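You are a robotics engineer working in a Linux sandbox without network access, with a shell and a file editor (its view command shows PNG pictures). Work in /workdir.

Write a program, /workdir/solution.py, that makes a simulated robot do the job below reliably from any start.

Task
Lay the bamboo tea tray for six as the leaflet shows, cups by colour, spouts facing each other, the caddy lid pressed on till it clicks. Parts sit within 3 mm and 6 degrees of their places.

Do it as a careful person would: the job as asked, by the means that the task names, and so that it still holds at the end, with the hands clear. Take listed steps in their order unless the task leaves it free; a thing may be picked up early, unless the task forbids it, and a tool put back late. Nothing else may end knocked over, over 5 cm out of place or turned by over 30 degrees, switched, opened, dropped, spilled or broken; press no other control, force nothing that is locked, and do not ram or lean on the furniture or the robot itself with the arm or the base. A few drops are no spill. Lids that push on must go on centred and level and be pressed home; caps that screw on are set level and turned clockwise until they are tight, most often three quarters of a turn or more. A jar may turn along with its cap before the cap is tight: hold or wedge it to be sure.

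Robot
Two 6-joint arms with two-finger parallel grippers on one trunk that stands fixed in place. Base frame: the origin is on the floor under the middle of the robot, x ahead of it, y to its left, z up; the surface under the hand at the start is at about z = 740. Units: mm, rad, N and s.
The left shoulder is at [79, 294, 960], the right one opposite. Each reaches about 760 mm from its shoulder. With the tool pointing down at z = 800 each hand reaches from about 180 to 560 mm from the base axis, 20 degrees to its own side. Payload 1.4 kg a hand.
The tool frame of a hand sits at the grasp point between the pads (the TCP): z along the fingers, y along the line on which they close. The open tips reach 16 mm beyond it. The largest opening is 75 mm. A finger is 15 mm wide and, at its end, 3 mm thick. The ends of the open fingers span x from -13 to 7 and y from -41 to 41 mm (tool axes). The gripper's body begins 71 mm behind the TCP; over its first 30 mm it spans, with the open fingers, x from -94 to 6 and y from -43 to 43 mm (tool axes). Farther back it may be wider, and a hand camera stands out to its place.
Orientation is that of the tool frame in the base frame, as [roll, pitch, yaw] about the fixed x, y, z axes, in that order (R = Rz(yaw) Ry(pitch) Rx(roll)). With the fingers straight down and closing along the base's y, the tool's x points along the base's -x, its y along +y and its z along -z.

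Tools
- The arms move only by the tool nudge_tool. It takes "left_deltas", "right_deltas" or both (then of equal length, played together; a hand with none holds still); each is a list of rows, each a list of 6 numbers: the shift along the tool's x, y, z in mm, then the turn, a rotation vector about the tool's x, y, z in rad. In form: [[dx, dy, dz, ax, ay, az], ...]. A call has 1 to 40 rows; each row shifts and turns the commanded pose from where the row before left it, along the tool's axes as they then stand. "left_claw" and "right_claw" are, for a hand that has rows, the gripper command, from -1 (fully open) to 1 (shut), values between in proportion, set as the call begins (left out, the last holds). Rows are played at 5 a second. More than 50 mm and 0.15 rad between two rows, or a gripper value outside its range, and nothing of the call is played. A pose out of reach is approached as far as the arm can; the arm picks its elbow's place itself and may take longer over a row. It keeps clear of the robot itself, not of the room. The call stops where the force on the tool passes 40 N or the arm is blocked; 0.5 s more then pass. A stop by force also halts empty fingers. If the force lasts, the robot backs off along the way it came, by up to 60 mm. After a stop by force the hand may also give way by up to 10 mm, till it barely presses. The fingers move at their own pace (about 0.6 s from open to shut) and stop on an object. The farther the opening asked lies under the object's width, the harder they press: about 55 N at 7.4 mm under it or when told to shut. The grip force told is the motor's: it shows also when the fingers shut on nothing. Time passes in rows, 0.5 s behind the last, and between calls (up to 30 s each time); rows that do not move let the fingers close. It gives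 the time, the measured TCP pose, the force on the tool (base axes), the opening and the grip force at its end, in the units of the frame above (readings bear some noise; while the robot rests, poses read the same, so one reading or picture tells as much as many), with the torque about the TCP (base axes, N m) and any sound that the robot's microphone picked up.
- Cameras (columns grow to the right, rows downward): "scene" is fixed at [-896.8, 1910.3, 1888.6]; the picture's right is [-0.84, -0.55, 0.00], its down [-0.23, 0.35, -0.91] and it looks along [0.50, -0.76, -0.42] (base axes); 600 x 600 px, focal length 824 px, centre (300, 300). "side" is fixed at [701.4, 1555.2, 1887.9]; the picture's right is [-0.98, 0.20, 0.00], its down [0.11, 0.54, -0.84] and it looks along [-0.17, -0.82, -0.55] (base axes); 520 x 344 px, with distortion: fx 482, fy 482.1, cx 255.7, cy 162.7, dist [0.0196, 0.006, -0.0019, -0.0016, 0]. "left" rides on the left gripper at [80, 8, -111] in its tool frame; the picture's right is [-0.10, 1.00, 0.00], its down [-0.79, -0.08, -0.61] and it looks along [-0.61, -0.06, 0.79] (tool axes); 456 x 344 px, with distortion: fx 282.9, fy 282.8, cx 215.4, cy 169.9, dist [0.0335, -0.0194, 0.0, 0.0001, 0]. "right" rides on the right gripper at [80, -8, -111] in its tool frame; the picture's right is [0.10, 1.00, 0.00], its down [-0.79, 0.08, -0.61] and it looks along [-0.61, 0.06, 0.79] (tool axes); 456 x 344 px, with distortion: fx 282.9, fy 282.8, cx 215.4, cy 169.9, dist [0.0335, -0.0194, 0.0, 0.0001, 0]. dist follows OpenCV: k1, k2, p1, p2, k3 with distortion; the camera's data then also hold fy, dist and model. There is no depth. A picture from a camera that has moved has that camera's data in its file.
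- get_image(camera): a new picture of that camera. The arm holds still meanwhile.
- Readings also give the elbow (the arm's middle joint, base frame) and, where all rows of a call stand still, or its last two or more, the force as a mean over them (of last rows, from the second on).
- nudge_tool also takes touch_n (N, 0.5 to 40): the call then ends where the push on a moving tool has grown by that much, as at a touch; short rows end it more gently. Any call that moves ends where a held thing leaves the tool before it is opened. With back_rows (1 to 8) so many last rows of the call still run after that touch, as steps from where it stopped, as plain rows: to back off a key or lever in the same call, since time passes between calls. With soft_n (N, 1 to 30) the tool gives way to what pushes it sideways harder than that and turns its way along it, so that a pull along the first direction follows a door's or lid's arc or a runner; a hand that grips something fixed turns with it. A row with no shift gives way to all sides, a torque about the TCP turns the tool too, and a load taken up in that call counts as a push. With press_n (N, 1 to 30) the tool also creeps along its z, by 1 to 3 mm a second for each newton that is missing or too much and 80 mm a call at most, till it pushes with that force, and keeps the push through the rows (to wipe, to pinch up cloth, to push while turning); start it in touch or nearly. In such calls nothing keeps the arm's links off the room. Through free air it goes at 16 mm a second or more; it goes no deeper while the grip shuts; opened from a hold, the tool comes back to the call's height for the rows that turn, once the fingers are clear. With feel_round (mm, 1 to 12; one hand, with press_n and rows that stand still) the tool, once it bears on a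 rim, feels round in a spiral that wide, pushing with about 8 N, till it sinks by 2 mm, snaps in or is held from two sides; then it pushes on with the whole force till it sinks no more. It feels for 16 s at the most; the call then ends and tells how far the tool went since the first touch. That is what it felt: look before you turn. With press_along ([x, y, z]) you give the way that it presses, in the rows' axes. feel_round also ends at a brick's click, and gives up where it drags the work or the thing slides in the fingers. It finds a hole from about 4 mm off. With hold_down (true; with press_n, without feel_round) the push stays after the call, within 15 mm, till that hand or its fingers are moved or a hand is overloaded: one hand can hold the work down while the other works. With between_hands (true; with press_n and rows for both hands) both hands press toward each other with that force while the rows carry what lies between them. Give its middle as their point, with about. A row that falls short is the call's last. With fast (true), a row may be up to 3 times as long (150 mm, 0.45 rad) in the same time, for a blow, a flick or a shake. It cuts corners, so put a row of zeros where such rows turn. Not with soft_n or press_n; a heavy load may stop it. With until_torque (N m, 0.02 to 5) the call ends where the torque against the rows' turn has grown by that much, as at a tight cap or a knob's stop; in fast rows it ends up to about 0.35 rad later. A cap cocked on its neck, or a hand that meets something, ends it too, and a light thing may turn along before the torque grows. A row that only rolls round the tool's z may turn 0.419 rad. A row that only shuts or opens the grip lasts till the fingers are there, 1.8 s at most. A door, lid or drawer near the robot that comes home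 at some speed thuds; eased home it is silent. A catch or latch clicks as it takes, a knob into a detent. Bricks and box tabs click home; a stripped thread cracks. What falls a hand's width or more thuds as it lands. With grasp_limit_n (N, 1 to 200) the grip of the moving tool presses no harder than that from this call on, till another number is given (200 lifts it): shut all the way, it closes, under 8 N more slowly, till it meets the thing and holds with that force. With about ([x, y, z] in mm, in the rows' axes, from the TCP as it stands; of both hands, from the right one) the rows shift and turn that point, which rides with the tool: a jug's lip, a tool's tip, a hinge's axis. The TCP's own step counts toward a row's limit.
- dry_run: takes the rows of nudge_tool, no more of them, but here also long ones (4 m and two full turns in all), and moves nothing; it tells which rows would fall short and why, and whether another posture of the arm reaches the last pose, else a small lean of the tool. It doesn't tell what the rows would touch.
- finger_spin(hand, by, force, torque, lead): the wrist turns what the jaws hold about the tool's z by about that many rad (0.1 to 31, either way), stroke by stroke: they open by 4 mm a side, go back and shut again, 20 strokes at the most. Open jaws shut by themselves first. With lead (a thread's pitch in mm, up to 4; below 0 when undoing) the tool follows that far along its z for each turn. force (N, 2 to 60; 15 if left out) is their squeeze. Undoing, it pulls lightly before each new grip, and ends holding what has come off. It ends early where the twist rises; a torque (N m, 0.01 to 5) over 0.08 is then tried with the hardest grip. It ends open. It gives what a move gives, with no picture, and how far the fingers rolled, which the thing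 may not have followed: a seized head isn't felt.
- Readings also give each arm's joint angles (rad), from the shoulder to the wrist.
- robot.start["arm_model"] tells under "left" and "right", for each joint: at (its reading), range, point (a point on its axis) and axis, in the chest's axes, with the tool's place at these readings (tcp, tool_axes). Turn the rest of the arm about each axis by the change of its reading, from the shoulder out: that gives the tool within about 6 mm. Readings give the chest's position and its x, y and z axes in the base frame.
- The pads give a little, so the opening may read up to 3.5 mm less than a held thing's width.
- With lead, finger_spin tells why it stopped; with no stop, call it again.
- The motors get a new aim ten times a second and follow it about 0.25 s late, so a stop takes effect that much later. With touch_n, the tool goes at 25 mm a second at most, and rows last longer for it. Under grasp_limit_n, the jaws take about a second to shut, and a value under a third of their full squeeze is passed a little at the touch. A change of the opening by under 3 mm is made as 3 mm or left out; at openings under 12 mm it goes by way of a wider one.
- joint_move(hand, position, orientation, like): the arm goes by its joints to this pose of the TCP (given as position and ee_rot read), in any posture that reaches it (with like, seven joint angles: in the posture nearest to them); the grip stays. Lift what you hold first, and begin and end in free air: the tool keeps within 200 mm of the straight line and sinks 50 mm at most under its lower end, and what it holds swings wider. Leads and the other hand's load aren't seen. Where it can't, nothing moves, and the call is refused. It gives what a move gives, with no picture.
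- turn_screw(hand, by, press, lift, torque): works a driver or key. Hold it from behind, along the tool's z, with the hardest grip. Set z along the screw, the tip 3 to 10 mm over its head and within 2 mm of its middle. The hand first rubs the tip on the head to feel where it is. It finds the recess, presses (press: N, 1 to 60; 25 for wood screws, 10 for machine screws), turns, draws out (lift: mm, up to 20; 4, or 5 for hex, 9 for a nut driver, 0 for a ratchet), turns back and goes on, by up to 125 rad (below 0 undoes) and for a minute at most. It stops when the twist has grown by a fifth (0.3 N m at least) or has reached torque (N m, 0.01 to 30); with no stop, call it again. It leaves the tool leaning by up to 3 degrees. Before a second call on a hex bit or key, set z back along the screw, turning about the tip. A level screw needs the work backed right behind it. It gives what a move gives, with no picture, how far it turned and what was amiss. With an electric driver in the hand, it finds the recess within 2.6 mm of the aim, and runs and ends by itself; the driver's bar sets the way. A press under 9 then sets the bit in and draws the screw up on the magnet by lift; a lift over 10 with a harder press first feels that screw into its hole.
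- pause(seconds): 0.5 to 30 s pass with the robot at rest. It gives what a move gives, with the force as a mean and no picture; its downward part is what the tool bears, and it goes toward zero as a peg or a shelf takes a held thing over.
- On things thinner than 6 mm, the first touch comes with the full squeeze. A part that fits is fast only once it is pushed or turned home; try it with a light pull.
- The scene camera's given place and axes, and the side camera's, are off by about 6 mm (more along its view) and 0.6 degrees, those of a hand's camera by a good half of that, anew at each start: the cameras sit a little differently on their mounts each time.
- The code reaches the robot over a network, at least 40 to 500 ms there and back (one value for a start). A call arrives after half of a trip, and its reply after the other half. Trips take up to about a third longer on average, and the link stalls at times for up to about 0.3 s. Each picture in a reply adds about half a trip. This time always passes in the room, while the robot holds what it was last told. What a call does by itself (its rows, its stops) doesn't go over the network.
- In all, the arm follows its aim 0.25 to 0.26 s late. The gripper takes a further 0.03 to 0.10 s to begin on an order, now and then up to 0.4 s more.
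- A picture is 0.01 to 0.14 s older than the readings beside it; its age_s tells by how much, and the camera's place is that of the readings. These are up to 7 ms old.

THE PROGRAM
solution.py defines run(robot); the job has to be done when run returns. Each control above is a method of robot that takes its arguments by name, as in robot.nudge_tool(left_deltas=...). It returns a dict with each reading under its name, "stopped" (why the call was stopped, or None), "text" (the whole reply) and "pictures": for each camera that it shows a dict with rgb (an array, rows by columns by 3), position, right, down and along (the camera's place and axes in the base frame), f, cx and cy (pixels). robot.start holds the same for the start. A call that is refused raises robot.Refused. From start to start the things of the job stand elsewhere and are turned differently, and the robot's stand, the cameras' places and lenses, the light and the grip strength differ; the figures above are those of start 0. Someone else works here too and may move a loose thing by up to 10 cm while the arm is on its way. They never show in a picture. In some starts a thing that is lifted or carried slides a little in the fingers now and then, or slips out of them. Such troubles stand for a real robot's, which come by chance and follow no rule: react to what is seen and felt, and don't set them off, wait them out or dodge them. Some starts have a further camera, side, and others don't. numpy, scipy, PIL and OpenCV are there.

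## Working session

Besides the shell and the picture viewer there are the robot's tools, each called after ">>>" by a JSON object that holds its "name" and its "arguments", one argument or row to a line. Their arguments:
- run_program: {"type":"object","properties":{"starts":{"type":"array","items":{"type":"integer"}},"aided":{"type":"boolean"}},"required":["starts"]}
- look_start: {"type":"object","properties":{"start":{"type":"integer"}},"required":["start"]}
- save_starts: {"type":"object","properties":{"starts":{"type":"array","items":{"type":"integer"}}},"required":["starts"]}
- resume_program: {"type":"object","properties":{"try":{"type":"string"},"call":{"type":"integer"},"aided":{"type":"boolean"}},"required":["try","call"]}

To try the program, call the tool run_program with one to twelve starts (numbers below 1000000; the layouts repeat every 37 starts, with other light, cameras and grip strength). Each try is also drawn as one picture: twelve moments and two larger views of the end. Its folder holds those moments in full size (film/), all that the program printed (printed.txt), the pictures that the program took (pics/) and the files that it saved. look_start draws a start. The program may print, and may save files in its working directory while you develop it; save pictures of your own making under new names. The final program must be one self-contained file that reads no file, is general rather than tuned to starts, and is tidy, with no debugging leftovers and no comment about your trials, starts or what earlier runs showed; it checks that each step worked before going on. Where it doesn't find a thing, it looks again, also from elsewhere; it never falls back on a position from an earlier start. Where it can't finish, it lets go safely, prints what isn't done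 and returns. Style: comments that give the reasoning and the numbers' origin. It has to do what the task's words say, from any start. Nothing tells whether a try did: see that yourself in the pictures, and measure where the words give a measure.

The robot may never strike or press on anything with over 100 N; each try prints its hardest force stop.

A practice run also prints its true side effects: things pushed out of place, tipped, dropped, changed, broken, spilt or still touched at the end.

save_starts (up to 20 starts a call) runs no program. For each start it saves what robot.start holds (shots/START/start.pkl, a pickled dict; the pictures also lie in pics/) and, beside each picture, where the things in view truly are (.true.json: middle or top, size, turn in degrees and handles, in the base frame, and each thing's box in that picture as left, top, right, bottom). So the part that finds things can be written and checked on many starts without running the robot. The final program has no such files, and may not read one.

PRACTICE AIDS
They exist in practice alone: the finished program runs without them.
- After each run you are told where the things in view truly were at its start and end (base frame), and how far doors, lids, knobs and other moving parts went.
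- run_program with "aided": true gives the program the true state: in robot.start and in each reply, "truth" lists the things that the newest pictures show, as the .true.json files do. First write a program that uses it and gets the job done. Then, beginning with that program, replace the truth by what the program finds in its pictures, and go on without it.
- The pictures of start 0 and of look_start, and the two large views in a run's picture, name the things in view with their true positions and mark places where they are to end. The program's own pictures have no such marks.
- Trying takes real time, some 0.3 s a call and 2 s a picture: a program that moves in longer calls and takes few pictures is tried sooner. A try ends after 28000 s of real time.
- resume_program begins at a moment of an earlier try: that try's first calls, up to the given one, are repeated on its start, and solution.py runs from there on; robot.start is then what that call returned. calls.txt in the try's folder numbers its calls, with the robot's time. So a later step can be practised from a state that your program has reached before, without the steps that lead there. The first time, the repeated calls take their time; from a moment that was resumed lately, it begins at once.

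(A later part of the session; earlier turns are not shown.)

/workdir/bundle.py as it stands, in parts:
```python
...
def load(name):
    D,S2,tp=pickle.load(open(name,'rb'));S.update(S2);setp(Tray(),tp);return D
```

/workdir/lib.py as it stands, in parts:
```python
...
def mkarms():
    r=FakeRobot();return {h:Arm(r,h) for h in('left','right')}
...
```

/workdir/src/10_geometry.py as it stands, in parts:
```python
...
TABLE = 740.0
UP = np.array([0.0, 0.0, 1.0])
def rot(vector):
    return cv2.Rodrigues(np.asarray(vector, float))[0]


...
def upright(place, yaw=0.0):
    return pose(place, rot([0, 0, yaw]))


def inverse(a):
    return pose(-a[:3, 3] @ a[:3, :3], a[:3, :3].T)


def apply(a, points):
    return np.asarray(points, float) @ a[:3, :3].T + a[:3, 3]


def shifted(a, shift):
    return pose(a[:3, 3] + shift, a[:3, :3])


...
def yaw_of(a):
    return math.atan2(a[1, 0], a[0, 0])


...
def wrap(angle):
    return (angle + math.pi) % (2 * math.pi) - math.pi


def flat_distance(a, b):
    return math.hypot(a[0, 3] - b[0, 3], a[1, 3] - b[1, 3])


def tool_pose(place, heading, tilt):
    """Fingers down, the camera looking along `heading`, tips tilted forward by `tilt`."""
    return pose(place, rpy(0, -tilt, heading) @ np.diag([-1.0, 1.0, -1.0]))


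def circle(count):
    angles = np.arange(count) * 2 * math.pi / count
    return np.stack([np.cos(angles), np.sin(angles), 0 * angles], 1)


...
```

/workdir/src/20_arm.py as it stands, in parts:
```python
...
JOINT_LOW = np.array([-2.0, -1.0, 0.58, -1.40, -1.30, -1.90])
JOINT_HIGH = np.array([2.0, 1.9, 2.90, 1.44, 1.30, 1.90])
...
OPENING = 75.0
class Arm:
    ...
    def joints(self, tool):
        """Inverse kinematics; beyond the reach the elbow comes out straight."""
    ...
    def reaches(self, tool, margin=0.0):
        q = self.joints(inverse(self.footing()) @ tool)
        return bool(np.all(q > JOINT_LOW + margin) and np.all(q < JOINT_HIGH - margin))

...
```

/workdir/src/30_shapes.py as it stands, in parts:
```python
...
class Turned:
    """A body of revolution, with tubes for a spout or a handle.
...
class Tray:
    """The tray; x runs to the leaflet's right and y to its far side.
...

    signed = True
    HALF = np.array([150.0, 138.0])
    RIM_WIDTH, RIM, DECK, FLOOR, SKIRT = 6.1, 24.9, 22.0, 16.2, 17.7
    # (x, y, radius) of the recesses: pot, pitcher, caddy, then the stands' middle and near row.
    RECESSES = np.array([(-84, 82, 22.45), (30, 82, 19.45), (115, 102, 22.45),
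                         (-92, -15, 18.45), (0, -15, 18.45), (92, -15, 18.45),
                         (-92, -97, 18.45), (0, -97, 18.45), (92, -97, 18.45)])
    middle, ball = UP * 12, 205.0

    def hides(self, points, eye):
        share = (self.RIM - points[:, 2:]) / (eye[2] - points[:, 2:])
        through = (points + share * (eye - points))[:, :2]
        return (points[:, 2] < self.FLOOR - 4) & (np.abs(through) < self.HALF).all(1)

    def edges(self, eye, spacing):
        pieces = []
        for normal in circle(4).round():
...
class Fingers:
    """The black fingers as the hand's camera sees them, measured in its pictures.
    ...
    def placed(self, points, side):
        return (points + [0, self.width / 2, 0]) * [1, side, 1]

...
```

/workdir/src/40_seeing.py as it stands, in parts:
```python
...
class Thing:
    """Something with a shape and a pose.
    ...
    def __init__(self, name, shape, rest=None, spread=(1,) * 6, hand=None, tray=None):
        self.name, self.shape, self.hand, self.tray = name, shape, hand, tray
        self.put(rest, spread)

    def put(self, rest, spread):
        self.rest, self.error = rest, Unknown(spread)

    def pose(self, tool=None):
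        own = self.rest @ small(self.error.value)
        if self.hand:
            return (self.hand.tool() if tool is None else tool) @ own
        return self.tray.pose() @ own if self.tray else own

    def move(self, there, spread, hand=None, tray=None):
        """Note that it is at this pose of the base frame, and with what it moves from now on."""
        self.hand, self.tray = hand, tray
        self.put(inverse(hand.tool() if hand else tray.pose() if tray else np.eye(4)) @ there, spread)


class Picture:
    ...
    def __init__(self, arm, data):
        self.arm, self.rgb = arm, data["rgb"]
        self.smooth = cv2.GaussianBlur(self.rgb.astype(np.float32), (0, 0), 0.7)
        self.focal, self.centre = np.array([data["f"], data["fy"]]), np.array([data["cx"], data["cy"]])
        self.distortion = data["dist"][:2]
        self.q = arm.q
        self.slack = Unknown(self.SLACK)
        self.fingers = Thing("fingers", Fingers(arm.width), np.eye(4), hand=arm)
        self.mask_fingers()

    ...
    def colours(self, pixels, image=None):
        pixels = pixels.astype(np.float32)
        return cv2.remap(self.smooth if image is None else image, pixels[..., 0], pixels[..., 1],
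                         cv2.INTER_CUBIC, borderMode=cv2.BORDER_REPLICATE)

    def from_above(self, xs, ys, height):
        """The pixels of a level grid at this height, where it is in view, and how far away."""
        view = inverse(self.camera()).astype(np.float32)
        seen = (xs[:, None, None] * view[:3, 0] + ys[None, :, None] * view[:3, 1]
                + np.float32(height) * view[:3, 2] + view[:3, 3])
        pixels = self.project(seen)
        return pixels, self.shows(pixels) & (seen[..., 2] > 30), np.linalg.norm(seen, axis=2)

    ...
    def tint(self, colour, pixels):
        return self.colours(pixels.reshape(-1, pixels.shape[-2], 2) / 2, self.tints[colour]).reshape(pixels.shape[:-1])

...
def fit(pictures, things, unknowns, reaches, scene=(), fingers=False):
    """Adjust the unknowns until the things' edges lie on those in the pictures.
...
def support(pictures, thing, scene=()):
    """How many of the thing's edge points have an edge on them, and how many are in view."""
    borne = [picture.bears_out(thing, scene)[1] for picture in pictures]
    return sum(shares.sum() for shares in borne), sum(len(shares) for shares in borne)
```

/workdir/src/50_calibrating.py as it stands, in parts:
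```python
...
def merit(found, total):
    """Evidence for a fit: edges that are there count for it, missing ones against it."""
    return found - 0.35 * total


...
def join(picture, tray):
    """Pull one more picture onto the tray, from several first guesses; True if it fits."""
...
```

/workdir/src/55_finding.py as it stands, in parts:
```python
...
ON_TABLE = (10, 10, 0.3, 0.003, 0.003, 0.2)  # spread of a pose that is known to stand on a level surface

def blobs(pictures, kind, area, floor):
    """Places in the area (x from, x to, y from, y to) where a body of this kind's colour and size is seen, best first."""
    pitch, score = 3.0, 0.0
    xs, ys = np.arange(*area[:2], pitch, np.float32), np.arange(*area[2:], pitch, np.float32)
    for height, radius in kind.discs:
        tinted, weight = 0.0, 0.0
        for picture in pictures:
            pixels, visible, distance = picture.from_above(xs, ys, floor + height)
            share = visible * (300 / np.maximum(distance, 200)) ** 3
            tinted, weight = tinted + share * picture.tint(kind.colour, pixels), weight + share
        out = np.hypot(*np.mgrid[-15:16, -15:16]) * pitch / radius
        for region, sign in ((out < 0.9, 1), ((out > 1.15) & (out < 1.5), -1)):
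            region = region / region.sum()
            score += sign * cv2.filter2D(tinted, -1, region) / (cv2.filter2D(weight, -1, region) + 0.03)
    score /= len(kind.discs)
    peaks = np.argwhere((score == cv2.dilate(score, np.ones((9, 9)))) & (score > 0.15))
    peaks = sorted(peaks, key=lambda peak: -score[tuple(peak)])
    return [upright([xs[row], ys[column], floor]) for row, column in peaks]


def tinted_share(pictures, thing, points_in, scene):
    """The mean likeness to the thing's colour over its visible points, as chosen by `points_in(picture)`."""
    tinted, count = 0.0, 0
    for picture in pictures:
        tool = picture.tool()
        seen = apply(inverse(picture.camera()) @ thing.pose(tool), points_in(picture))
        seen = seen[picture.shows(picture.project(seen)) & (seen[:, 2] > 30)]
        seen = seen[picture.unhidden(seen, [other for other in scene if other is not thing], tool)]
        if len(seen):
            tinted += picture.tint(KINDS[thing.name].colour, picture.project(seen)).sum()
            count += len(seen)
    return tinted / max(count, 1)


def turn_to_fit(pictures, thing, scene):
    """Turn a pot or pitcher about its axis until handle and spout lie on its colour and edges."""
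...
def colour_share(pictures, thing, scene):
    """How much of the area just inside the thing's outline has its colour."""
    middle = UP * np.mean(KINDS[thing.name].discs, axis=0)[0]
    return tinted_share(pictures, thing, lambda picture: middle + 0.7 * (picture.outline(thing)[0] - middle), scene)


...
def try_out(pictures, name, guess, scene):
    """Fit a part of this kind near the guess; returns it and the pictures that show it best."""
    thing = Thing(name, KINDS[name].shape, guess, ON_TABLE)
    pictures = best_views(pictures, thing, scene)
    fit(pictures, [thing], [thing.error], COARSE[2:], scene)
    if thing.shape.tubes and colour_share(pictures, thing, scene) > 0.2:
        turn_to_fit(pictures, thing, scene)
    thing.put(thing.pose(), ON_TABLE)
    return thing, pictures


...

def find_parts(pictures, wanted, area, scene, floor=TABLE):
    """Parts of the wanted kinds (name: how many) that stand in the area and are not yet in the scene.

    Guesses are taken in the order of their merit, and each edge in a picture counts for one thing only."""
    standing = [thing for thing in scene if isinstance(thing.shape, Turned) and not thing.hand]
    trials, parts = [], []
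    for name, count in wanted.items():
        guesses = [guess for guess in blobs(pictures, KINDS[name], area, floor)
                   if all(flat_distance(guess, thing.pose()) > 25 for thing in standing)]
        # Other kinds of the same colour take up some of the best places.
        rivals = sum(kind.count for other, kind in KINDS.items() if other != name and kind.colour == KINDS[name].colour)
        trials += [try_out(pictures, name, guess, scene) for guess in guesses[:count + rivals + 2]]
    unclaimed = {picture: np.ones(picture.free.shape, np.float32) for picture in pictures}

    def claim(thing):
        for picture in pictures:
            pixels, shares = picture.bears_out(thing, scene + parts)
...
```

```bash
cd /workdir && python3 - <<'EOF'
s=open('/workdir/src/55_finding.py').read()
a=s.index('def blobs');b=s.index('def tinted_share')
s=s[:a]+'''def tint_map(pictures, colour, xs, ys, height):
    """Over a level grid: the weighted sum of the pictures' likeness to a colour, and the sum of weights."""
    tinted, weight = 0.0, 0.0
    for picture in pictures:
        pixels, visible, distance = picture.from_above(xs, ys, height)
        share = visible * (300 / np.maximum(distance, 200)) ** 3
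        tinted, weight = tinted + share * picture.tint(colour, pixels), weight + share
    return tinted, weight


def blobs(pictures, kind, area, floor):
    """Places in the area (x from, x to, y from, y to) that show a body of this kind's colour and size, best first."""
    pitch, score = 3.0, 0.0
    xs, ys = np.arange(*area[:2], pitch, np.float32), np.arange(*area[2:], pitch, np.float32)
    for height, radius in kind.discs:
        tinted, weight = tint_map(pictures, kind.colour, xs, ys, floor + height)
        out = np.hypot(*np.mgrid[-15:16, -15:16]) * pitch / radius
        for region, sign in ((out < 0.9, 1), ((out > 1.15) & (out < 1.5), -1)):
            region = region / region.sum()
            score += sign * cv2.filter2D(tinted, -1, region) / (cv2.filter2D(weight, -1, region) + 0.03)
    score /= len(kind.discs)
    peaks = np.argwhere((score == cv2.dilate(score, np.ones((9, 9)))) & (score > 0.15))
    peaks = sorted(peaks, key=lambda peak: -score[tuple(peak)])
    return [upright([xs[row], ys[column], floor]) for row, column in peaks]


'''+s[b:]
s=s.replace('''def find_parts(pictures, wanted, area, scene, floor=TABLE):
    """Parts of the wanted kinds (name: how many) that stand in the area and are not yet in the scene.
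''','''def find_parts(pictures, wanted, room, floor=TABLE):
    """Parts of the wanted kinds (name: how many) that stand at this level and are not yet known.
''')
s=s.replace('''    standing = [thing for thing in scene if isinstance(thing.shape, Turned) and not thing.hand]
    trials, parts = [], []
''','''    scene, standing = room.things, room.standing()
    area = (room.near - 40, room.FAR, room.right - 40, room.left + 40)
    trials, parts = [], []
''')
s=s.replace('''                   if all(flat_distance(guess, thing.pose()) > 25 for thing in standing)]''','''                   if room.bears(guess) and all(flat_distance(guess, thing.pose()) > 25 for thing in standing)]''')
s=s.replace('''    fit(pictures, [thing], [thing.error], COARSE[2:], scene)
    if thing.shape.tubes and colour_share(pictures, thing, scene) > 0.2:
        turn_to_fit(pictures, thing, scene)
''','''    if thing.shape.tubes:
        # Handle and spout pull a blob aside, and would mislead the fit while their direction is unknown.
        body, fits = Thing(name, Turned(thing.shape.profile, thing.shape.marks)), []
        for shift in np.vstack([np.zeros(3), 8 * circle(4)]):
            body.put(shifted(guess, shift), ON_TABLE)
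            fit(pictures, [body], [body.error], COARSE[2:], scene)
            fits.append((merit(*support(pictures, body, scene)), body.pose()))
        score, thing.rest = max(fits, key=lambda one: one[0])
        if score > 0:
            turn_to_fit(pictures, thing, scene)
    else:
        fit(pictures, [thing], [thing.error], COARSE[2:], scene)
''')
open('/workdir/src/55_finding.py','w').write(s)
EOF
cat > src/60_room.py <<'EOF'
# ---------------------------------------------------------------------------
# The room: what stands where, and how far a hand keeps from it.
# ---------------------------------------------------------------------------

# Spheres (x, y, z, radius) in the tool frame round the gripper's body and the wrist, with some mm to spare.
HAND_BALLS = np.array([(x, y, -86, 19) for x in (-80, -56, -32, -8) for y in (-29, 0, 29)]
                      + [(-44, 0, -135, 56), (-82, 0, -160, 48), (-44, 0, -185, 50), (35, 0, -111, 14)], float)
CAMERA_RADIUS = 23.0
ON_TRAY = (0.7, 0.7, 0.4, 0.006, 0.006, 0.03)  # spread of a pose that was seen in its seat


class Room:
    FAR = 830.0  # no hand reaches a thing beyond this x
    WALL = 18.0  # the wall stands this far beyond the table's right end
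    ORGANISER = 60.0  # height of the box at the left
    LEAFLET = 212.0  # half its width; it leans back by 45 degrees
    PLATFORM = np.array([150.0, 430.0, 835.0])  # front, half width and top of the plate that bears the arms

    def __init__(self, tray):
        self.tray = tray
        holder = Thing("holder", HOLDER, pose([*Tray.HOLDER, Tray.DECK]), (0.01,) * 6, tray=tray)
        self.things = [tray, holder]

    def measure(self, pictures):
        """Find the table's edges, the organiser and the leaflet by their colours."""
        pitch = 4.0
        xs, ys = np.arange(100, 960, pitch, np.float32), np.arange(-760, 700, pitch, np.float32)

        def shares(colour):
            tinted, weight = tint_map(pictures, colour, xs, ys, TABLE)
            return np.float32((tinted + 0.0005) / (weight + 0.001))

        grey, wood, bamboo = shares("grey") - 0.5, shares("table"), shares("bamboo")
        middle, beside = (xs > 280) & (xs < 640), ys > self.tray.pose()[1, 3] + 220
        self.right = ys[np.cumsum(grey[middle].sum(0)[ys < -350]).argmax()] + pitch / 2
        self.near = xs[np.cumsum(grey[:, abs(ys) < 350].sum(1)[xs < 400]).argmax()] + pitch / 2
        self.left = ys[beside][np.cumsum((wood - bamboo)[middle].sum(0)[beside]).argmax()]
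        # The leaflet's foot is a white strip with bare table before and beside it.
        grey[(xs < self.near + 40)[:, None] | (ys < self.right + 8)] = -0.5
        grid = np.stack(np.meshgrid(np.arange(-24, 25), np.arange(-64, 65), [0], indexing="ij"), -1)[:, :, 0] * pitch
        trials = []
        for yaw in np.arange(-0.36, 0.37, 0.03):
            x, y, _ = np.abs(grid @ rot([0, 0, yaw]) - [10, 0, 0]).T
            strip = (x < 10) & (y < self.LEAFLET)
            template = np.float32(2 * strip) - ((x < 22) & (y < self.LEAFLET + 30) & ((grid @ rot([0, 0, yaw])).T[0] < 20))
            _, score, _, (column, row) = cv2.minMaxLoc(cv2.matchTemplate(grey, template.T, cv2.TM_CCORR))
            trials.append((score, upright([xs[row + 24], ys[column + 64], TABLE], yaw)))
        self.leaflet = max(trials, key=lambda trial: trial[0])[1]

    def standing(self):
        return [thing for thing in self.things[1:] if not thing.hand]

    def bears(self, place, margin=0.0):
        """Whether there is table, or the tray's deck, under this pose, with a margin all round."""
        x, y, z = place[:3, 3]
        on_tray = (np.abs(apply(inverse(self.tray.pose()), [x, y, z])[:2]) - Tray.HALF).max()
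        if z > TABLE + Tray.FLOOR / 2:
            return on_tray < -margin
        behind, across, _ = apply(inverse(self.leaflet), [x, y, z])
        return (min(x - self.near, self.FAR - x, y - self.right, self.left - y, on_tray) > margin
                and max(-behind, abs(across) - self.LEAFLET) > margin)

    def columns(self, but=()):
        """Upright cylinders (x, y, top, radius) round everything that stands about."""
        columns = []
        for thing in self.standing():
            if thing not in but:
                there, (x, radius, top) = thing.pose(), thing.shape.tops.T
                columns.append(np.column_stack([apply(there, np.column_stack([x, 0 * x, top])), radius]))
        return np.vstack(columns)

    def gaps(self, balls, columns, low=0):
        """Each sphere's distance from all else; the first `low` ones may come down to the table or the deck."""
        x, y, z, radius = balls.T
        under = z - radius - TABLE
        columns = columns[np.hypot(*(columns[:, :2] - balls[0, :2]).T) < 260]
        apart = np.hypot(x[:, None] - columns[:, 0], y[:, None] - columns[:, 1]) - radius[:, None] - columns[:, 3]
        things = np.maximum(apart, under[:, None] + TABLE - columns[:, 2]).min(1, initial=np.inf)
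        beside_tray = (np.abs(apply(inverse(self.tray.pose()), balls[:, :3])[:, :2]) - Tray.HALF).max(1) - radius
        may_sink = np.arange(len(balls)) < low
        tray = np.where(may_sink & (beside_tray < -8), np.inf, np.maximum(beside_tray, under - Tray.RIM))
        behind, across, _ = apply(inverse(self.leaflet), balls[:, :3]).T
        leaflet = np.maximum((z - TABLE - behind) / math.sqrt(2), np.abs(across) - self.LEAFLET) - radius
        platform = np.maximum(np.maximum(x - self.PLATFORM[0], np.abs(y) - self.PLATFORM[1]), z - self.PLATFORM[2])
        return np.min([things, tray, leaflet, platform - radius - 8, np.where(may_sink, np.inf, under),
                       y - radius - self.right + self.WALL,
                       np.maximum(self.left - y - radius, under - self.ORGANISER)], axis=0)


@functools.lru_cache
def finger_balls(width):
    return Fingers(width).balls()


def hand_balls(arm, tool, width):
    balls = np.vstack([finger_balls(round(width)), HAND_BALLS, [*arm.told_mount[:3, 3], CAMERA_RADIUS]])
    return np.column_stack([apply(tool, balls[:, :3]), balls[:, 3]])


def part_balls(shape, there):
    """Spheres whose lowest points lie on the part's undersides."""
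    x, radius, under = shape.undersides.T
    return np.column_stack([apply(there, np.column_stack([x, 0 * x, under])) + np.outer(radius, UP), radius])


EOF
cat > src/65_planning.py <<'EOF'
# ---------------------------------------------------------------------------
# Planning: which arm holds a part how, so that it can both take it and set it down.
# ---------------------------------------------------------------------------

# The jaws stay level, so the tilt at which a part is taken is the one at which it is set down.
TILTS = np.array([-0.3, -0.15, 0, 0.1, 0.2, 0.3, 0.4, 0.5, 0.6, 0.7, 0.78, 0.86, 0.94, 1.02, 1.1, 1.2])
HEADINGS = np.arange(48) * 2 * math.pi / 48  # counted from the part's own x
PLAY = 7.0  # room between each open finger and the part
HOVER = 45.0  # height above a grasp from which the part is looked at

Move = namedtuple("Move", "cost arm tilt pick_heading put_heading")


def opening_for(kind):
    return min(OPENING, kind.width + 2 * PLAY)


def grasp_pose(kind, there, heading, tilt):
    """The tool's pose for holding a part that stands `there`, with its axis through the middle of the pads."""
    ahead = np.interp(tilt, [-0.3, 0, 0.35], [-4, 1, 7])
    height = kind.tips + 16.6 * math.cos(tilt) + 5 * abs(math.sin(tilt))
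    return tool_pose(there[:3, 3] + [-ahead * math.cos(heading), -ahead * math.sin(heading), height], heading, tilt)


def grasp_costs(room, arm, part, there, own_clearance=True):
    """For each tilt and heading, how awkward it is to hold the part there; infinite where it can't be done."""
    kind, costs = KINDS[part.name], np.full((len(TILTS), len(HEADINGS)), np.inf)
    columns = room.columns(but=[part, *part.riders])
    x, radius, top = part.shape.tops[part.shape.tops[:, 0] != 0].T
    if own_clearance:
        columns = np.vstack([columns, np.column_stack([apply(there, np.column_stack([x, 0 * x, top])), radius])])
    # What the part sits in lies right under the fingertips by design.
    columns = columns[np.hypot(*(columns[:, :2] - there[:2, 3]).T) > 8]
    opening, footing = opening_for(kind), inverse(arm.footing())
    fingers = len(finger_balls(round(opening)))
    for j, heading in enumerate(HEADINGS + yaw_of(there)):
        for i, tilt in enumerate(TILTS):
            tool = grasp_pose(kind, there, heading, tilt)
            q = arm.joints(footing @ tool)
            spare = min((q - JOINT_LOW).min(), (JOINT_HIGH - q).min())
            if spare < 0.02 or not arm.reaches(shifted(tool, HOVER * UP)):
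                continue
            gap = room.gaps(hand_balls(arm, tool, opening), columns, fingers).min()
            if gap > 1:
                # A tilted camera sees the table badly; a nearly straight elbow and a turned wrist steer badly.
                costs[i, j] = (3 * (tilt - 0.1) ** 2 + 0.25 * q[5] ** 2 + 0.5 * q[4] ** 2
                               + 10 * max(0, 0.45 - spare) ** 2 + 12 / gap ** 1.5)
    return costs


def best_move(arm, part, start, pick_costs, goal, put_costs):
    """The cheapest pair of grasps; a part with a spout has to be held the same way at both ends."""
    if part.shape.tubes:
        i, j = np.unravel_index((pick_costs + put_costs).argmin(), pick_costs.shape)
        k = j
    else:
        i = (pick_costs.min(1) + put_costs.min(1)).argmin()
        j, k = pick_costs[i].argmin(), put_costs[i].argmin()
    return Move(pick_costs[i, j] + put_costs[i, k], arm, TILTS[i], HEADINGS[j] + yaw_of(start), HEADINGS[k] + yaw_of(goal))


EOF
python3 - <<'EOF'
s=open('/workdir/src/30_shapes.py').read()
s=s.replace("    middle, ball = UP * 12, 205.0\n","    HOLDER = (118.0, 44.0)\n    middle, ball = UP * 12, 205.0\n")
open('/workdir/src/30_shapes.py','w').write(s)
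s=open('/workdir/src/40_seeing.py').read()
s=s.replace("        self.put(rest, spread)\n\n    def put","        self.riders = []  # what it holds or bears\n        self.put(rest, spread)\n\n    def put")
open('/workdir/src/40_seeing.py','w').write(s)
EOF
cat > u14.py <<'EOF'
from bundle import *
D=load('d7.pkl');out={}
for s,(arms,P,al) in D.items():
    if s==0 or s%2!=int(sys.argv[1]): continue
    for t in al+[p.fingers for p in P]: t.tray=None
    t0=time.time();tray=al[0];room=Room(tray);room.measure(P);t1=time.time()
    parts=find_parts(P,{k:v.count for k,v in KINDS.items() if v.colour},room)
    same=lambda t,p: p.name.split()[0].endswith(t.name) or p.name.endswith(t.name)
    err=[(min([flat_distance(t.pose(),p.pose()) for p in parts if same(t,p)]+[999]),t.name) for t in al[1:] if t.name not in('holder','brush')]
    dy=[round(np.degrees(wrap(yaw_of(t.pose())-yaw_of(p.pose())))) for t in al[1:] for p in parts if t.shape.tubes and p.shape.tubes and same(t,p)]
    print(s,(room.near,room.right,room.left),room.leaflet[:2,3],'%.2f'%yaw_of(room.leaflet),len(parts),'maxerr %.1f %s'%max(err),dy,'worst',[(p.name,round(p.score)) for p in parts[-2:]],'missing',[k for k,v in KINDS.items() if v.colour and sum(p.name==k for p in parts)<v.count],'%.0f %.0fs'%(t1-t0,time.time()-t1),flush=True)
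    room.things+=parts;out[s]=room
    for p in P: p.__dict__.pop('tints',None)
pickle.dump(out,open(f'found{sys.argv[1]}.pkl','wb'))
EOF
export OMP_NUM_THREADS=1; (python3 u14.py 0 & python3 u14.py 1; wait) | sed 's/np.float32//g'
```

```text
1 ((186.0), (-514.0), (416.0)) [620. -44.] 0.09 20 maxerr 1.8 green [1, 0] worst [('strainer', 20), ('green cup', 10)] missing [] 1 10s
2 ((234.0), (-466.0), (464.0)) [652. -40.] 0.03 20 maxerr 1.2 strainer [0, 0] worst [('strainer', 23), ('green cup', 23)] missing [] 1 12s
6 ((234.0), (-562.0), (364.0)) [ 656. -104.] 0.06 20 maxerr 0.3 green [0, 0] worst [('green cup', 20), ('strainer', 12)] missing [] 1 9s
5 ((186.0), (-566.0), (364.0)) [576. -28.] 0.09 18 maxerr 123.1 green [0, 0] worst [('green cup', 30), ('strainer', 15)] missing ['green cup', 'white cup'] 1 14s
12 ((282.0), (-514.0), (412.0)) [684. -56.] 0.00 20 maxerr 1.1 strainer [0] worst [('strainer', 17), ('caddy lid', 14)] missing [] 1 9s
16 ((282.0), (-514.0), (412.0)) [ 724. -100.] 0.24 20 maxerr 2.5 strainer [0, 0] worst [('green cup', 37), ('strainer', 24)] missing [] 1 10s
11 ((234.0), (-466.0), (464.0)) [676. -20.] 0.09 20 maxerr 1.7 strainer [1, 0] worst [('strainer', 26), ('white cup', 18)] missing [] 1 16s
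13 ((186.0), (-466.0), (464.0)) [608. -48.] -0.12 20 maxerr 4.8 pot [-5, 0] worst [('teapot', 15), ('white cup', 9)] missing [] 1 10s
20 ((234.0), (-466.0), (464.0)) [636. -44.] -0.09 20 maxerr 2.1 strainer [0, 0] worst [('strainer', 26), ('white cup', 25)] missing [] 1 11s
17 ((282.0), (-566.0), (364.0)) [708. -96.] -0.03 20 maxerr 1.8 stand [0, 0] worst [('green cup', 18), ('strainer', 14)] missing [] 1 9s
21 ((234.0), (-462.0), (464.0)) [640. -28.] 0.03 20 maxerr 1.0 lid [0, 0] worst [('white cup', 31), ('strainer', 23)] missing [] 1 14s
23 ((234.0), (-466.0), (464.0)) [648. -16.] -0.03 20 maxerr 1.2 strainer [0, 0] worst [('green cup', 25), ('strainer', 24)] missing [] 1 11s
```

```bash
cd /workdir && cat > w17.py <<'EOF'
from bundle import *
F=pickle.load(open(f'found{sys.argv[1]}.pkl','rb'));arms=mkarms()
R=Tray.RECESSES
for s,room in F.items():
    t0=time.time();T=room.tray.pose();get=lambda n:[t for t in room.things if t.name==n]
    bs=get('brush stand')[0];room.things.append(Thing('brush',BRUSH,shifted(bs.pose(),5*UP)))
    seats=[('teapot',R[0,:2],16.2,0),('infuser',R[0,:2],35.7,0),('teapot lid',R[0,:2],72.6,0),('pitcher',R[1,:2],16.2,np.pi),('strainer',R[1,:2],65.2,0),('caddy',R[2,:2],16.2,0),('caddy lid',R[2,:2],70.2,0),('brush',Tray.HOLDER,16.2,0)]
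    groups=[[x] for x in seats]+[[('stand',r[:2],16.2,0) for r in R[3:]]]+[[(c+' cup',r[:2],28.2,0) for c,r in zip('green white blue blue green white'.split(),R[3:])]]
    out=[];placed=set()
    for g in groups:
        while g:
            parts=[t for t in room.things if t.name in[x[0] for x in g] and t not in placed]
            if len(parts)<len(g): break
            goals=[T@upright([*x[1],x[2]],x[3]) for x in g]
            pk={(a,p):grasp_costs(room,a,p,p.pose()) for a in arms.values() for p in parts}
            pt={(a,i):grasp_costs(room,a,Thing(g[i][0],KINDS[g[i][0]].shape),goals[i]) for a in arms.values() for i in range(len(g))}
            M={(i,p):min([best_move(a,p,p.pose(),pk[a,p],goals[i],pt[a,i]) for a in arms.values()],key=lambda m:m.cost) for i in range(len(g)) for p in parts if p.name==g[i][0]}
            perm=min(itertools.permutations(parts),key=lambda pm:sum(min(M[i,p].cost,8) if (i,p) in M else 1e3 for i,p in enumerate(pm)))
            p=perm[0];m=M[0,p]
            if m.cost==np.inf: out.append('\n    !!%s at %s yaw %.0f pick %s put %s\n'%(p.name,p.pose()[:2,3].round(),np.degrees(yaw_of(p.pose())),[TILTS[np.isfinite(pk[a,p].min(1))].tolist()[::max(1,np.isfinite(pk[a,p].min(1)).sum()-1)] for a in arms.values()],[TILTS[np.isfinite(pt[a,0].min(1))].tolist()[::max(1,np.isfinite(pt[a,0].min(1)).sum()-1)] for a in arms.values()]))
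            else: out.append('%s:%s%.1f(%.1f)'%(p.name[:2]+p.name[-1],m.arm.name[0].upper(),m.tilt,m.cost))
            p.move(goals[0],ON_TRAY,tray=room.tray);placed.add(p);g.pop(0)
    print(s,T[:2,3].round(),'%.0f'%np.degrees(yaw_of(T)),' '.join(out),'%.0fs'%(time.time()-t0),flush=True)
EOF
export OMP_NUM_THREADS=1; (python3 w17.py 0 > o0.txt & python3 w17.py 1 > o1.txt; wait); cat o0.txt o1.txt
```

```text
2 [452. -16.] -89 tet:L0.3(0.7) inr:L0.3(0.8) ted:L0.3(0.6) pir:R0.4(2.2) str:R0.4(1.2) cay:R0.3(0.8) cad:R0.6(2.1) brh:L0.6(2.2) std:R0.3(0.5) std:L0.2(0.4) std:L0.7(2.5) std:L0.1(0.2) std:R0.1(0.4) std:R0.1(0.3) grp:R0.3(0.5) whp:L0.2(0.4) blp:R0.1(0.3) blp:L0.1(0.7) grp:R0.1(0.2) whp:L0.2(0.3) 28s
6 [ 459. -114.] -91 tet:L0.5(2.1) inr:L0.5(1.7) ted:L0.6(1.7) pir:R0.5(2.0) str:R0.3(0.7) cay:R0.3(0.6) cad:R0.7(2.6) brh:L0.9(5.2) std:L0.2(0.5) std:R0.2(0.4) std:R0.3(0.6) std:L0.1(0.3) std:R0.1(0.4) std:R0.1(0.3) grp:R0.2(0.2) whp:L0.4(1.0) blp:R0.1(0.2) blp:L0.1(0.2) grp:R0.1(0.1) whp:R0.3(0.6) 30s
12 [475. -55.] -90 tet:L0.5(1.5) inr:L0.5(1.7) ted:L0.9(7.8) 
    !!pitcher at [ 664. -478.] yaw 175 pick [[], [0.7, 1.1]] put [[0.7, 1.02], [-0.3, 1.02]]
 str:R0.4(0.9) cay:R0.4(1.0) cad:R0.7(2.8) brh:L0.8(3.6) std:L0.2(0.4) std:L0.4(0.8) std:R0.2(0.6) std:L0.1(0.2) std:R0.1(0.3) std:R0.1(0.3) grp:R0.3(0.4) whp:L0.3(0.5) blp:L0.6(1.7) blp:R0.1(0.1) grp:R0.1(0.1) whp:R0.4(0.7) 28s
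16 [459. -26.] -0 tet:L0.1(0.7) inr:L0.1(0.5) ted:L0.5(1.2) pir:R0.4(1.0) str:R0.4(1.0) cay:R0.7(2.8) cad:R0.7(2.9) brh:L0.6(2.2) std:L0.1(0.4) std:R0.2(0.4) std:R0.6(1.9) std:L0.8(4.2) std:L0.7(3.1) std:R0.3(0.5) grp:R0.1(0.2) whp:L0.3(0.5) blp:R0.4(0.7) blp:L0.3(0.4) grp:R0.1(0.2) whp:R0.6(1.9) 27s
20 [443.  -6.] -94 tet:L-0.1(1.9) inr:L0.3(1.0) ted:L0.3(0.5) pir:R-0.3(3.2) str:R0.3(0.9) cay:R0.2(0.6) cad:R0.3(0.6) brh:L0.6(1.8) std:L0.2(0.3) std:L0.2(0.3) std:R0.2(0.9) std:L0.0(0.6) std:R0.1(0.4) std:R0.1(0.4) grp:R0.4(0.7) whp:L0.1(0.3) blp:R0.2(0.3) blp:L0.1(0.1) grp:R0.1(0.2) whp:L0.2(0.2) 40s
1 [375. -55.] -90 tet:L0.6(4.5) inr:L0.1(0.5) ted:L0.2(0.3) pir:R0.1(1.1) str:R0.1(0.5) cay:R0.1(0.5) cad:R0.1(0.3) brh:L0.6(1.8) std:R0.1(0.4) std:L0.2(0.4) std:R0.2(0.6) std:L0.0(0.5) std:R0.1(0.3) std:R0.0(0.5) grp:R0.1(0.2) whp:L0.1(0.5) blp:R0.1(0.3) blp:L0.1(0.2) grp:R-0.1(0.8) whp:L0.2(0.2) 35s
5 [ 375. -105.] -90 tet:L0.3(0.6) inr:L0.3(1.8) ted:L0.3(0.4) pir:R0.0(1.1) str:R0.5(2.2) cay:R0.2(0.4) cad:R0.3(0.7) brh:L0.7(2.7) std:R0.1(0.4) std:L0.3(0.5) std:R0.2(0.5) std:R0.1(0.4) std:R0.1(0.5) std:R0.0(0.6) 23s
11 [468. -11.] -91 
    !!teapot at [688. 344.] yaw 172 pick [[0.7, 1.02], []] put [[-0.3, 1.1], [0.6, 0.94]]
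 inr:L0.4(0.9) ted:L0.4(0.7) 
    !!pitcher at [ 389. -387.] yaw 177 pick [[], [-0.3, 1.1]] put [[0.6, 1.02], [0.4, 1.02]]
 str:R0.4(1.8) cay:R0.4(1.1) cad:R0.6(1.9) brh:L0.7(2.4) std:L0.2(0.4) std:L0.2(0.3) std:R0.2(0.7) std:L0.1(0.2) std:R0.1(0.5) std:R0.1(0.4) grp:R0.4(0.7) whp:L0.2(0.3) blp:R0.1(0.4) blp:L0.1(0.2) grp:R0.1(0.2) whp:L0.2(0.8) 37s
13 [348.   2.] -90 tet:L0.1(1.6) inr:L0.1(0.3) ted:L0.1(0.2) pir:R0.2(1.3) str:R0.0(1.1) cay:R0.1(0.4) cad:R0.3(0.6) brh:L0.3(0.7) std:R0.2(0.6) std:L0.2(0.4) std:L0.2(0.4) std:L0.1(0.2) std:R0.1(0.3) std:R0.0(0.5) grp:R0.2(0.2) whp:L0.0(0.3) blp:L0.1(0.2) blp:R0.1(0.2) grp:R0.0(0.5) whp:L0.0(0.5) 40s
17 [ 492. -109.] -89 tet:L0.6(2.7) inr:L0.6(2.5) ted:L0.6(2.0) pir:R0.4(1.1) str:R0.4(0.9) cay:R0.4(0.9) cad:R0.7(2.7) brh:L1.0(7.2) std:L0.4(1.1) std:R0.2(0.5) std:R0.3(0.5) std:L0.1(0.3) std:R0.9(4.7) std:R0.1(0.2) grp:R0.2(0.2) whp:L0.5(1.2) blp:R0.2(0.3) blp:L0.1(0.2) grp:R0.1(0.1) whp:R0.6(1.6) 29s
21 [417. -10.] 171 
    !!teapot at [458. 391.] yaw 3 pick [[-0.3, 1.02], []] put [[0.5, 0.94], [-0.3, 1.02]]
 inr:L0.5(1.8) ted:L0.7(2.6) pir:R0.4(3.0) str:R0.1(0.4) cay:R0.2(0.3) cad:R0.2(0.2) brh:L0.2(0.6) std:R0.4(1.2) std:R0.1(0.3) std:R0.0(0.4) std:L0.3(0.6) std:L0.1(0.4) std:L0.1(0.4) grp:R0.3(0.6) whp:L0.1(0.2) blp:R0.1(0.1) blp:L0.3(0.4) grp:R0.3(0.5) whp:L0.0(0.3) 22s
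23 [440.  -1.] -91 tet:L0.4(2.5) inr:L0.3(0.7) ted:L0.7(2.4) pir:R-0.3(2.8) str:R0.4(1.4) cay:R0.3(0.8) cad:R0.3(0.6) brh:L0.6(1.8) std:L0.2(0.5) std:L0.2(0.5) std:R0.4(1.1) std:L0.1(0.3) std:R0.1(0.3) std:R0.1(0.3) grp:R0.3(0.6) whp:L0.1(0.2) blp:R0.1(0.3) blp:L0.1(0.1) grp:R0.1(0.3) whp:L0.2(0.3) 31s
```

```bash
cd /workdir && cat e4.py; sed -n 1,200p e6.py; ls runs/010_start*/ | head -30; tail -3 runs/010_start*/calls.txt | cut -c1-300 | head
```

```text
import pickle
SURVEY=[((300,140,965),-0.55,0.05,75),((340,-30,900),-0.25,0.3,75),((440,130,920),-1.3,0.1,75),
        ((520,190,915),0.9,0.2,13),((480,290,920),0.0,0.25,13),((320,320,970),0.0,0.05,13),((310,190,960),1.25,0.0,13)]
def run(robot):
    np.set_printoptions(precision=1,suppress=True,linewidth=200)
    arms=[Arm(robot,'left'),Arm(robot,'right')];log=[]
    def park(a): return tool_pose((270,330*a.sign,950),0,0.1)
    arms[1].glide([park(arms[1])])
    for a in arms:
        log.append(dict(h=a.name,pic=robot.start['pictures'][a.name],w=robot.start[a.name+'_width']))
        for (x,y,z),hd,t,w in SURVEY:
            g=tool_pose((x,y*a.sign,z),hd*a.sign,t)
            ok=a.glide([g],claw=claw_for(w));e=a.tool()[:3,3]-g[:3,3]
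            r=robot.get_image(camera=a.name)
            log.append(dict(h=a.name,pic=r['pictures'][a.name],w=a.width,q=a.q,lead=a.lead,e=e))
            if not ok: print(a.name,'short',x,y,z)
        a.glide([park(a)])
    pickle.dump(log,open('log.pkl','wb'))
import pickle
def run(robot):
    arms=[Arm(robot,'left'),Arm(robot,'right')];log=[];rng=np.random.default_rng(1)
    def park(a): return tool_pose((270,330*a.sign,950),0,0.1)
    a=arms[0];cmd=[a.q.copy()]
    arms[1].glide([park(arms[1])])
    def go(q,n,tag):
        c=cmd[0];a.play([c+(q-c)*(i+1)/n for i in range(n)],c);cmd[0]=q.copy();log.append(dict(tag=tag,cmd=q.copy(),q=a.q,f=a.force,n=n))
    for g in(tool_pose((440,0,900),-0.67,0.2),):
        q0=a.joints(g);go(q0,8,'big')
        for j in range(6):
            for k in list(range(1,9))+list(range(7,-9,-1))+list(range(-7,1)): go(q0+np.eye(6)[j]*FRICTION[j]*k*.3,1,'r%d'%j)
        for n in(1,4):
            for i in range(25): go(q0+FRICTION*rng.uniform(-2.5,2.5,6),n,'x%d'%n)
    for i in range(40):
        g=tool_pose((rng.uniform(330,560),rng.uniform(-100,250),rng.uniform(880,930)),-.4+rng.normal()*.2,rng.uniform(.3,.6))
        if not a.reaches(g): continue
        go(a.joints(g),8,'big')
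        for dz in(-25,-10,25): g=shifted(g,UP*dz);go(a.joints(g),3,'z') if a.reaches(g) else 0
    pickle.dump(log,open('log.pkl','wb'))
runs/010_start0/:
calls.txt
film
film.png
log.pkl
pics
printed.txt
solution.py

runs/010_start5/:
calls.txt
film
film.png
log.pkl
pics
printed.txt
solution.pytail: option used in invalid context -- 3
```

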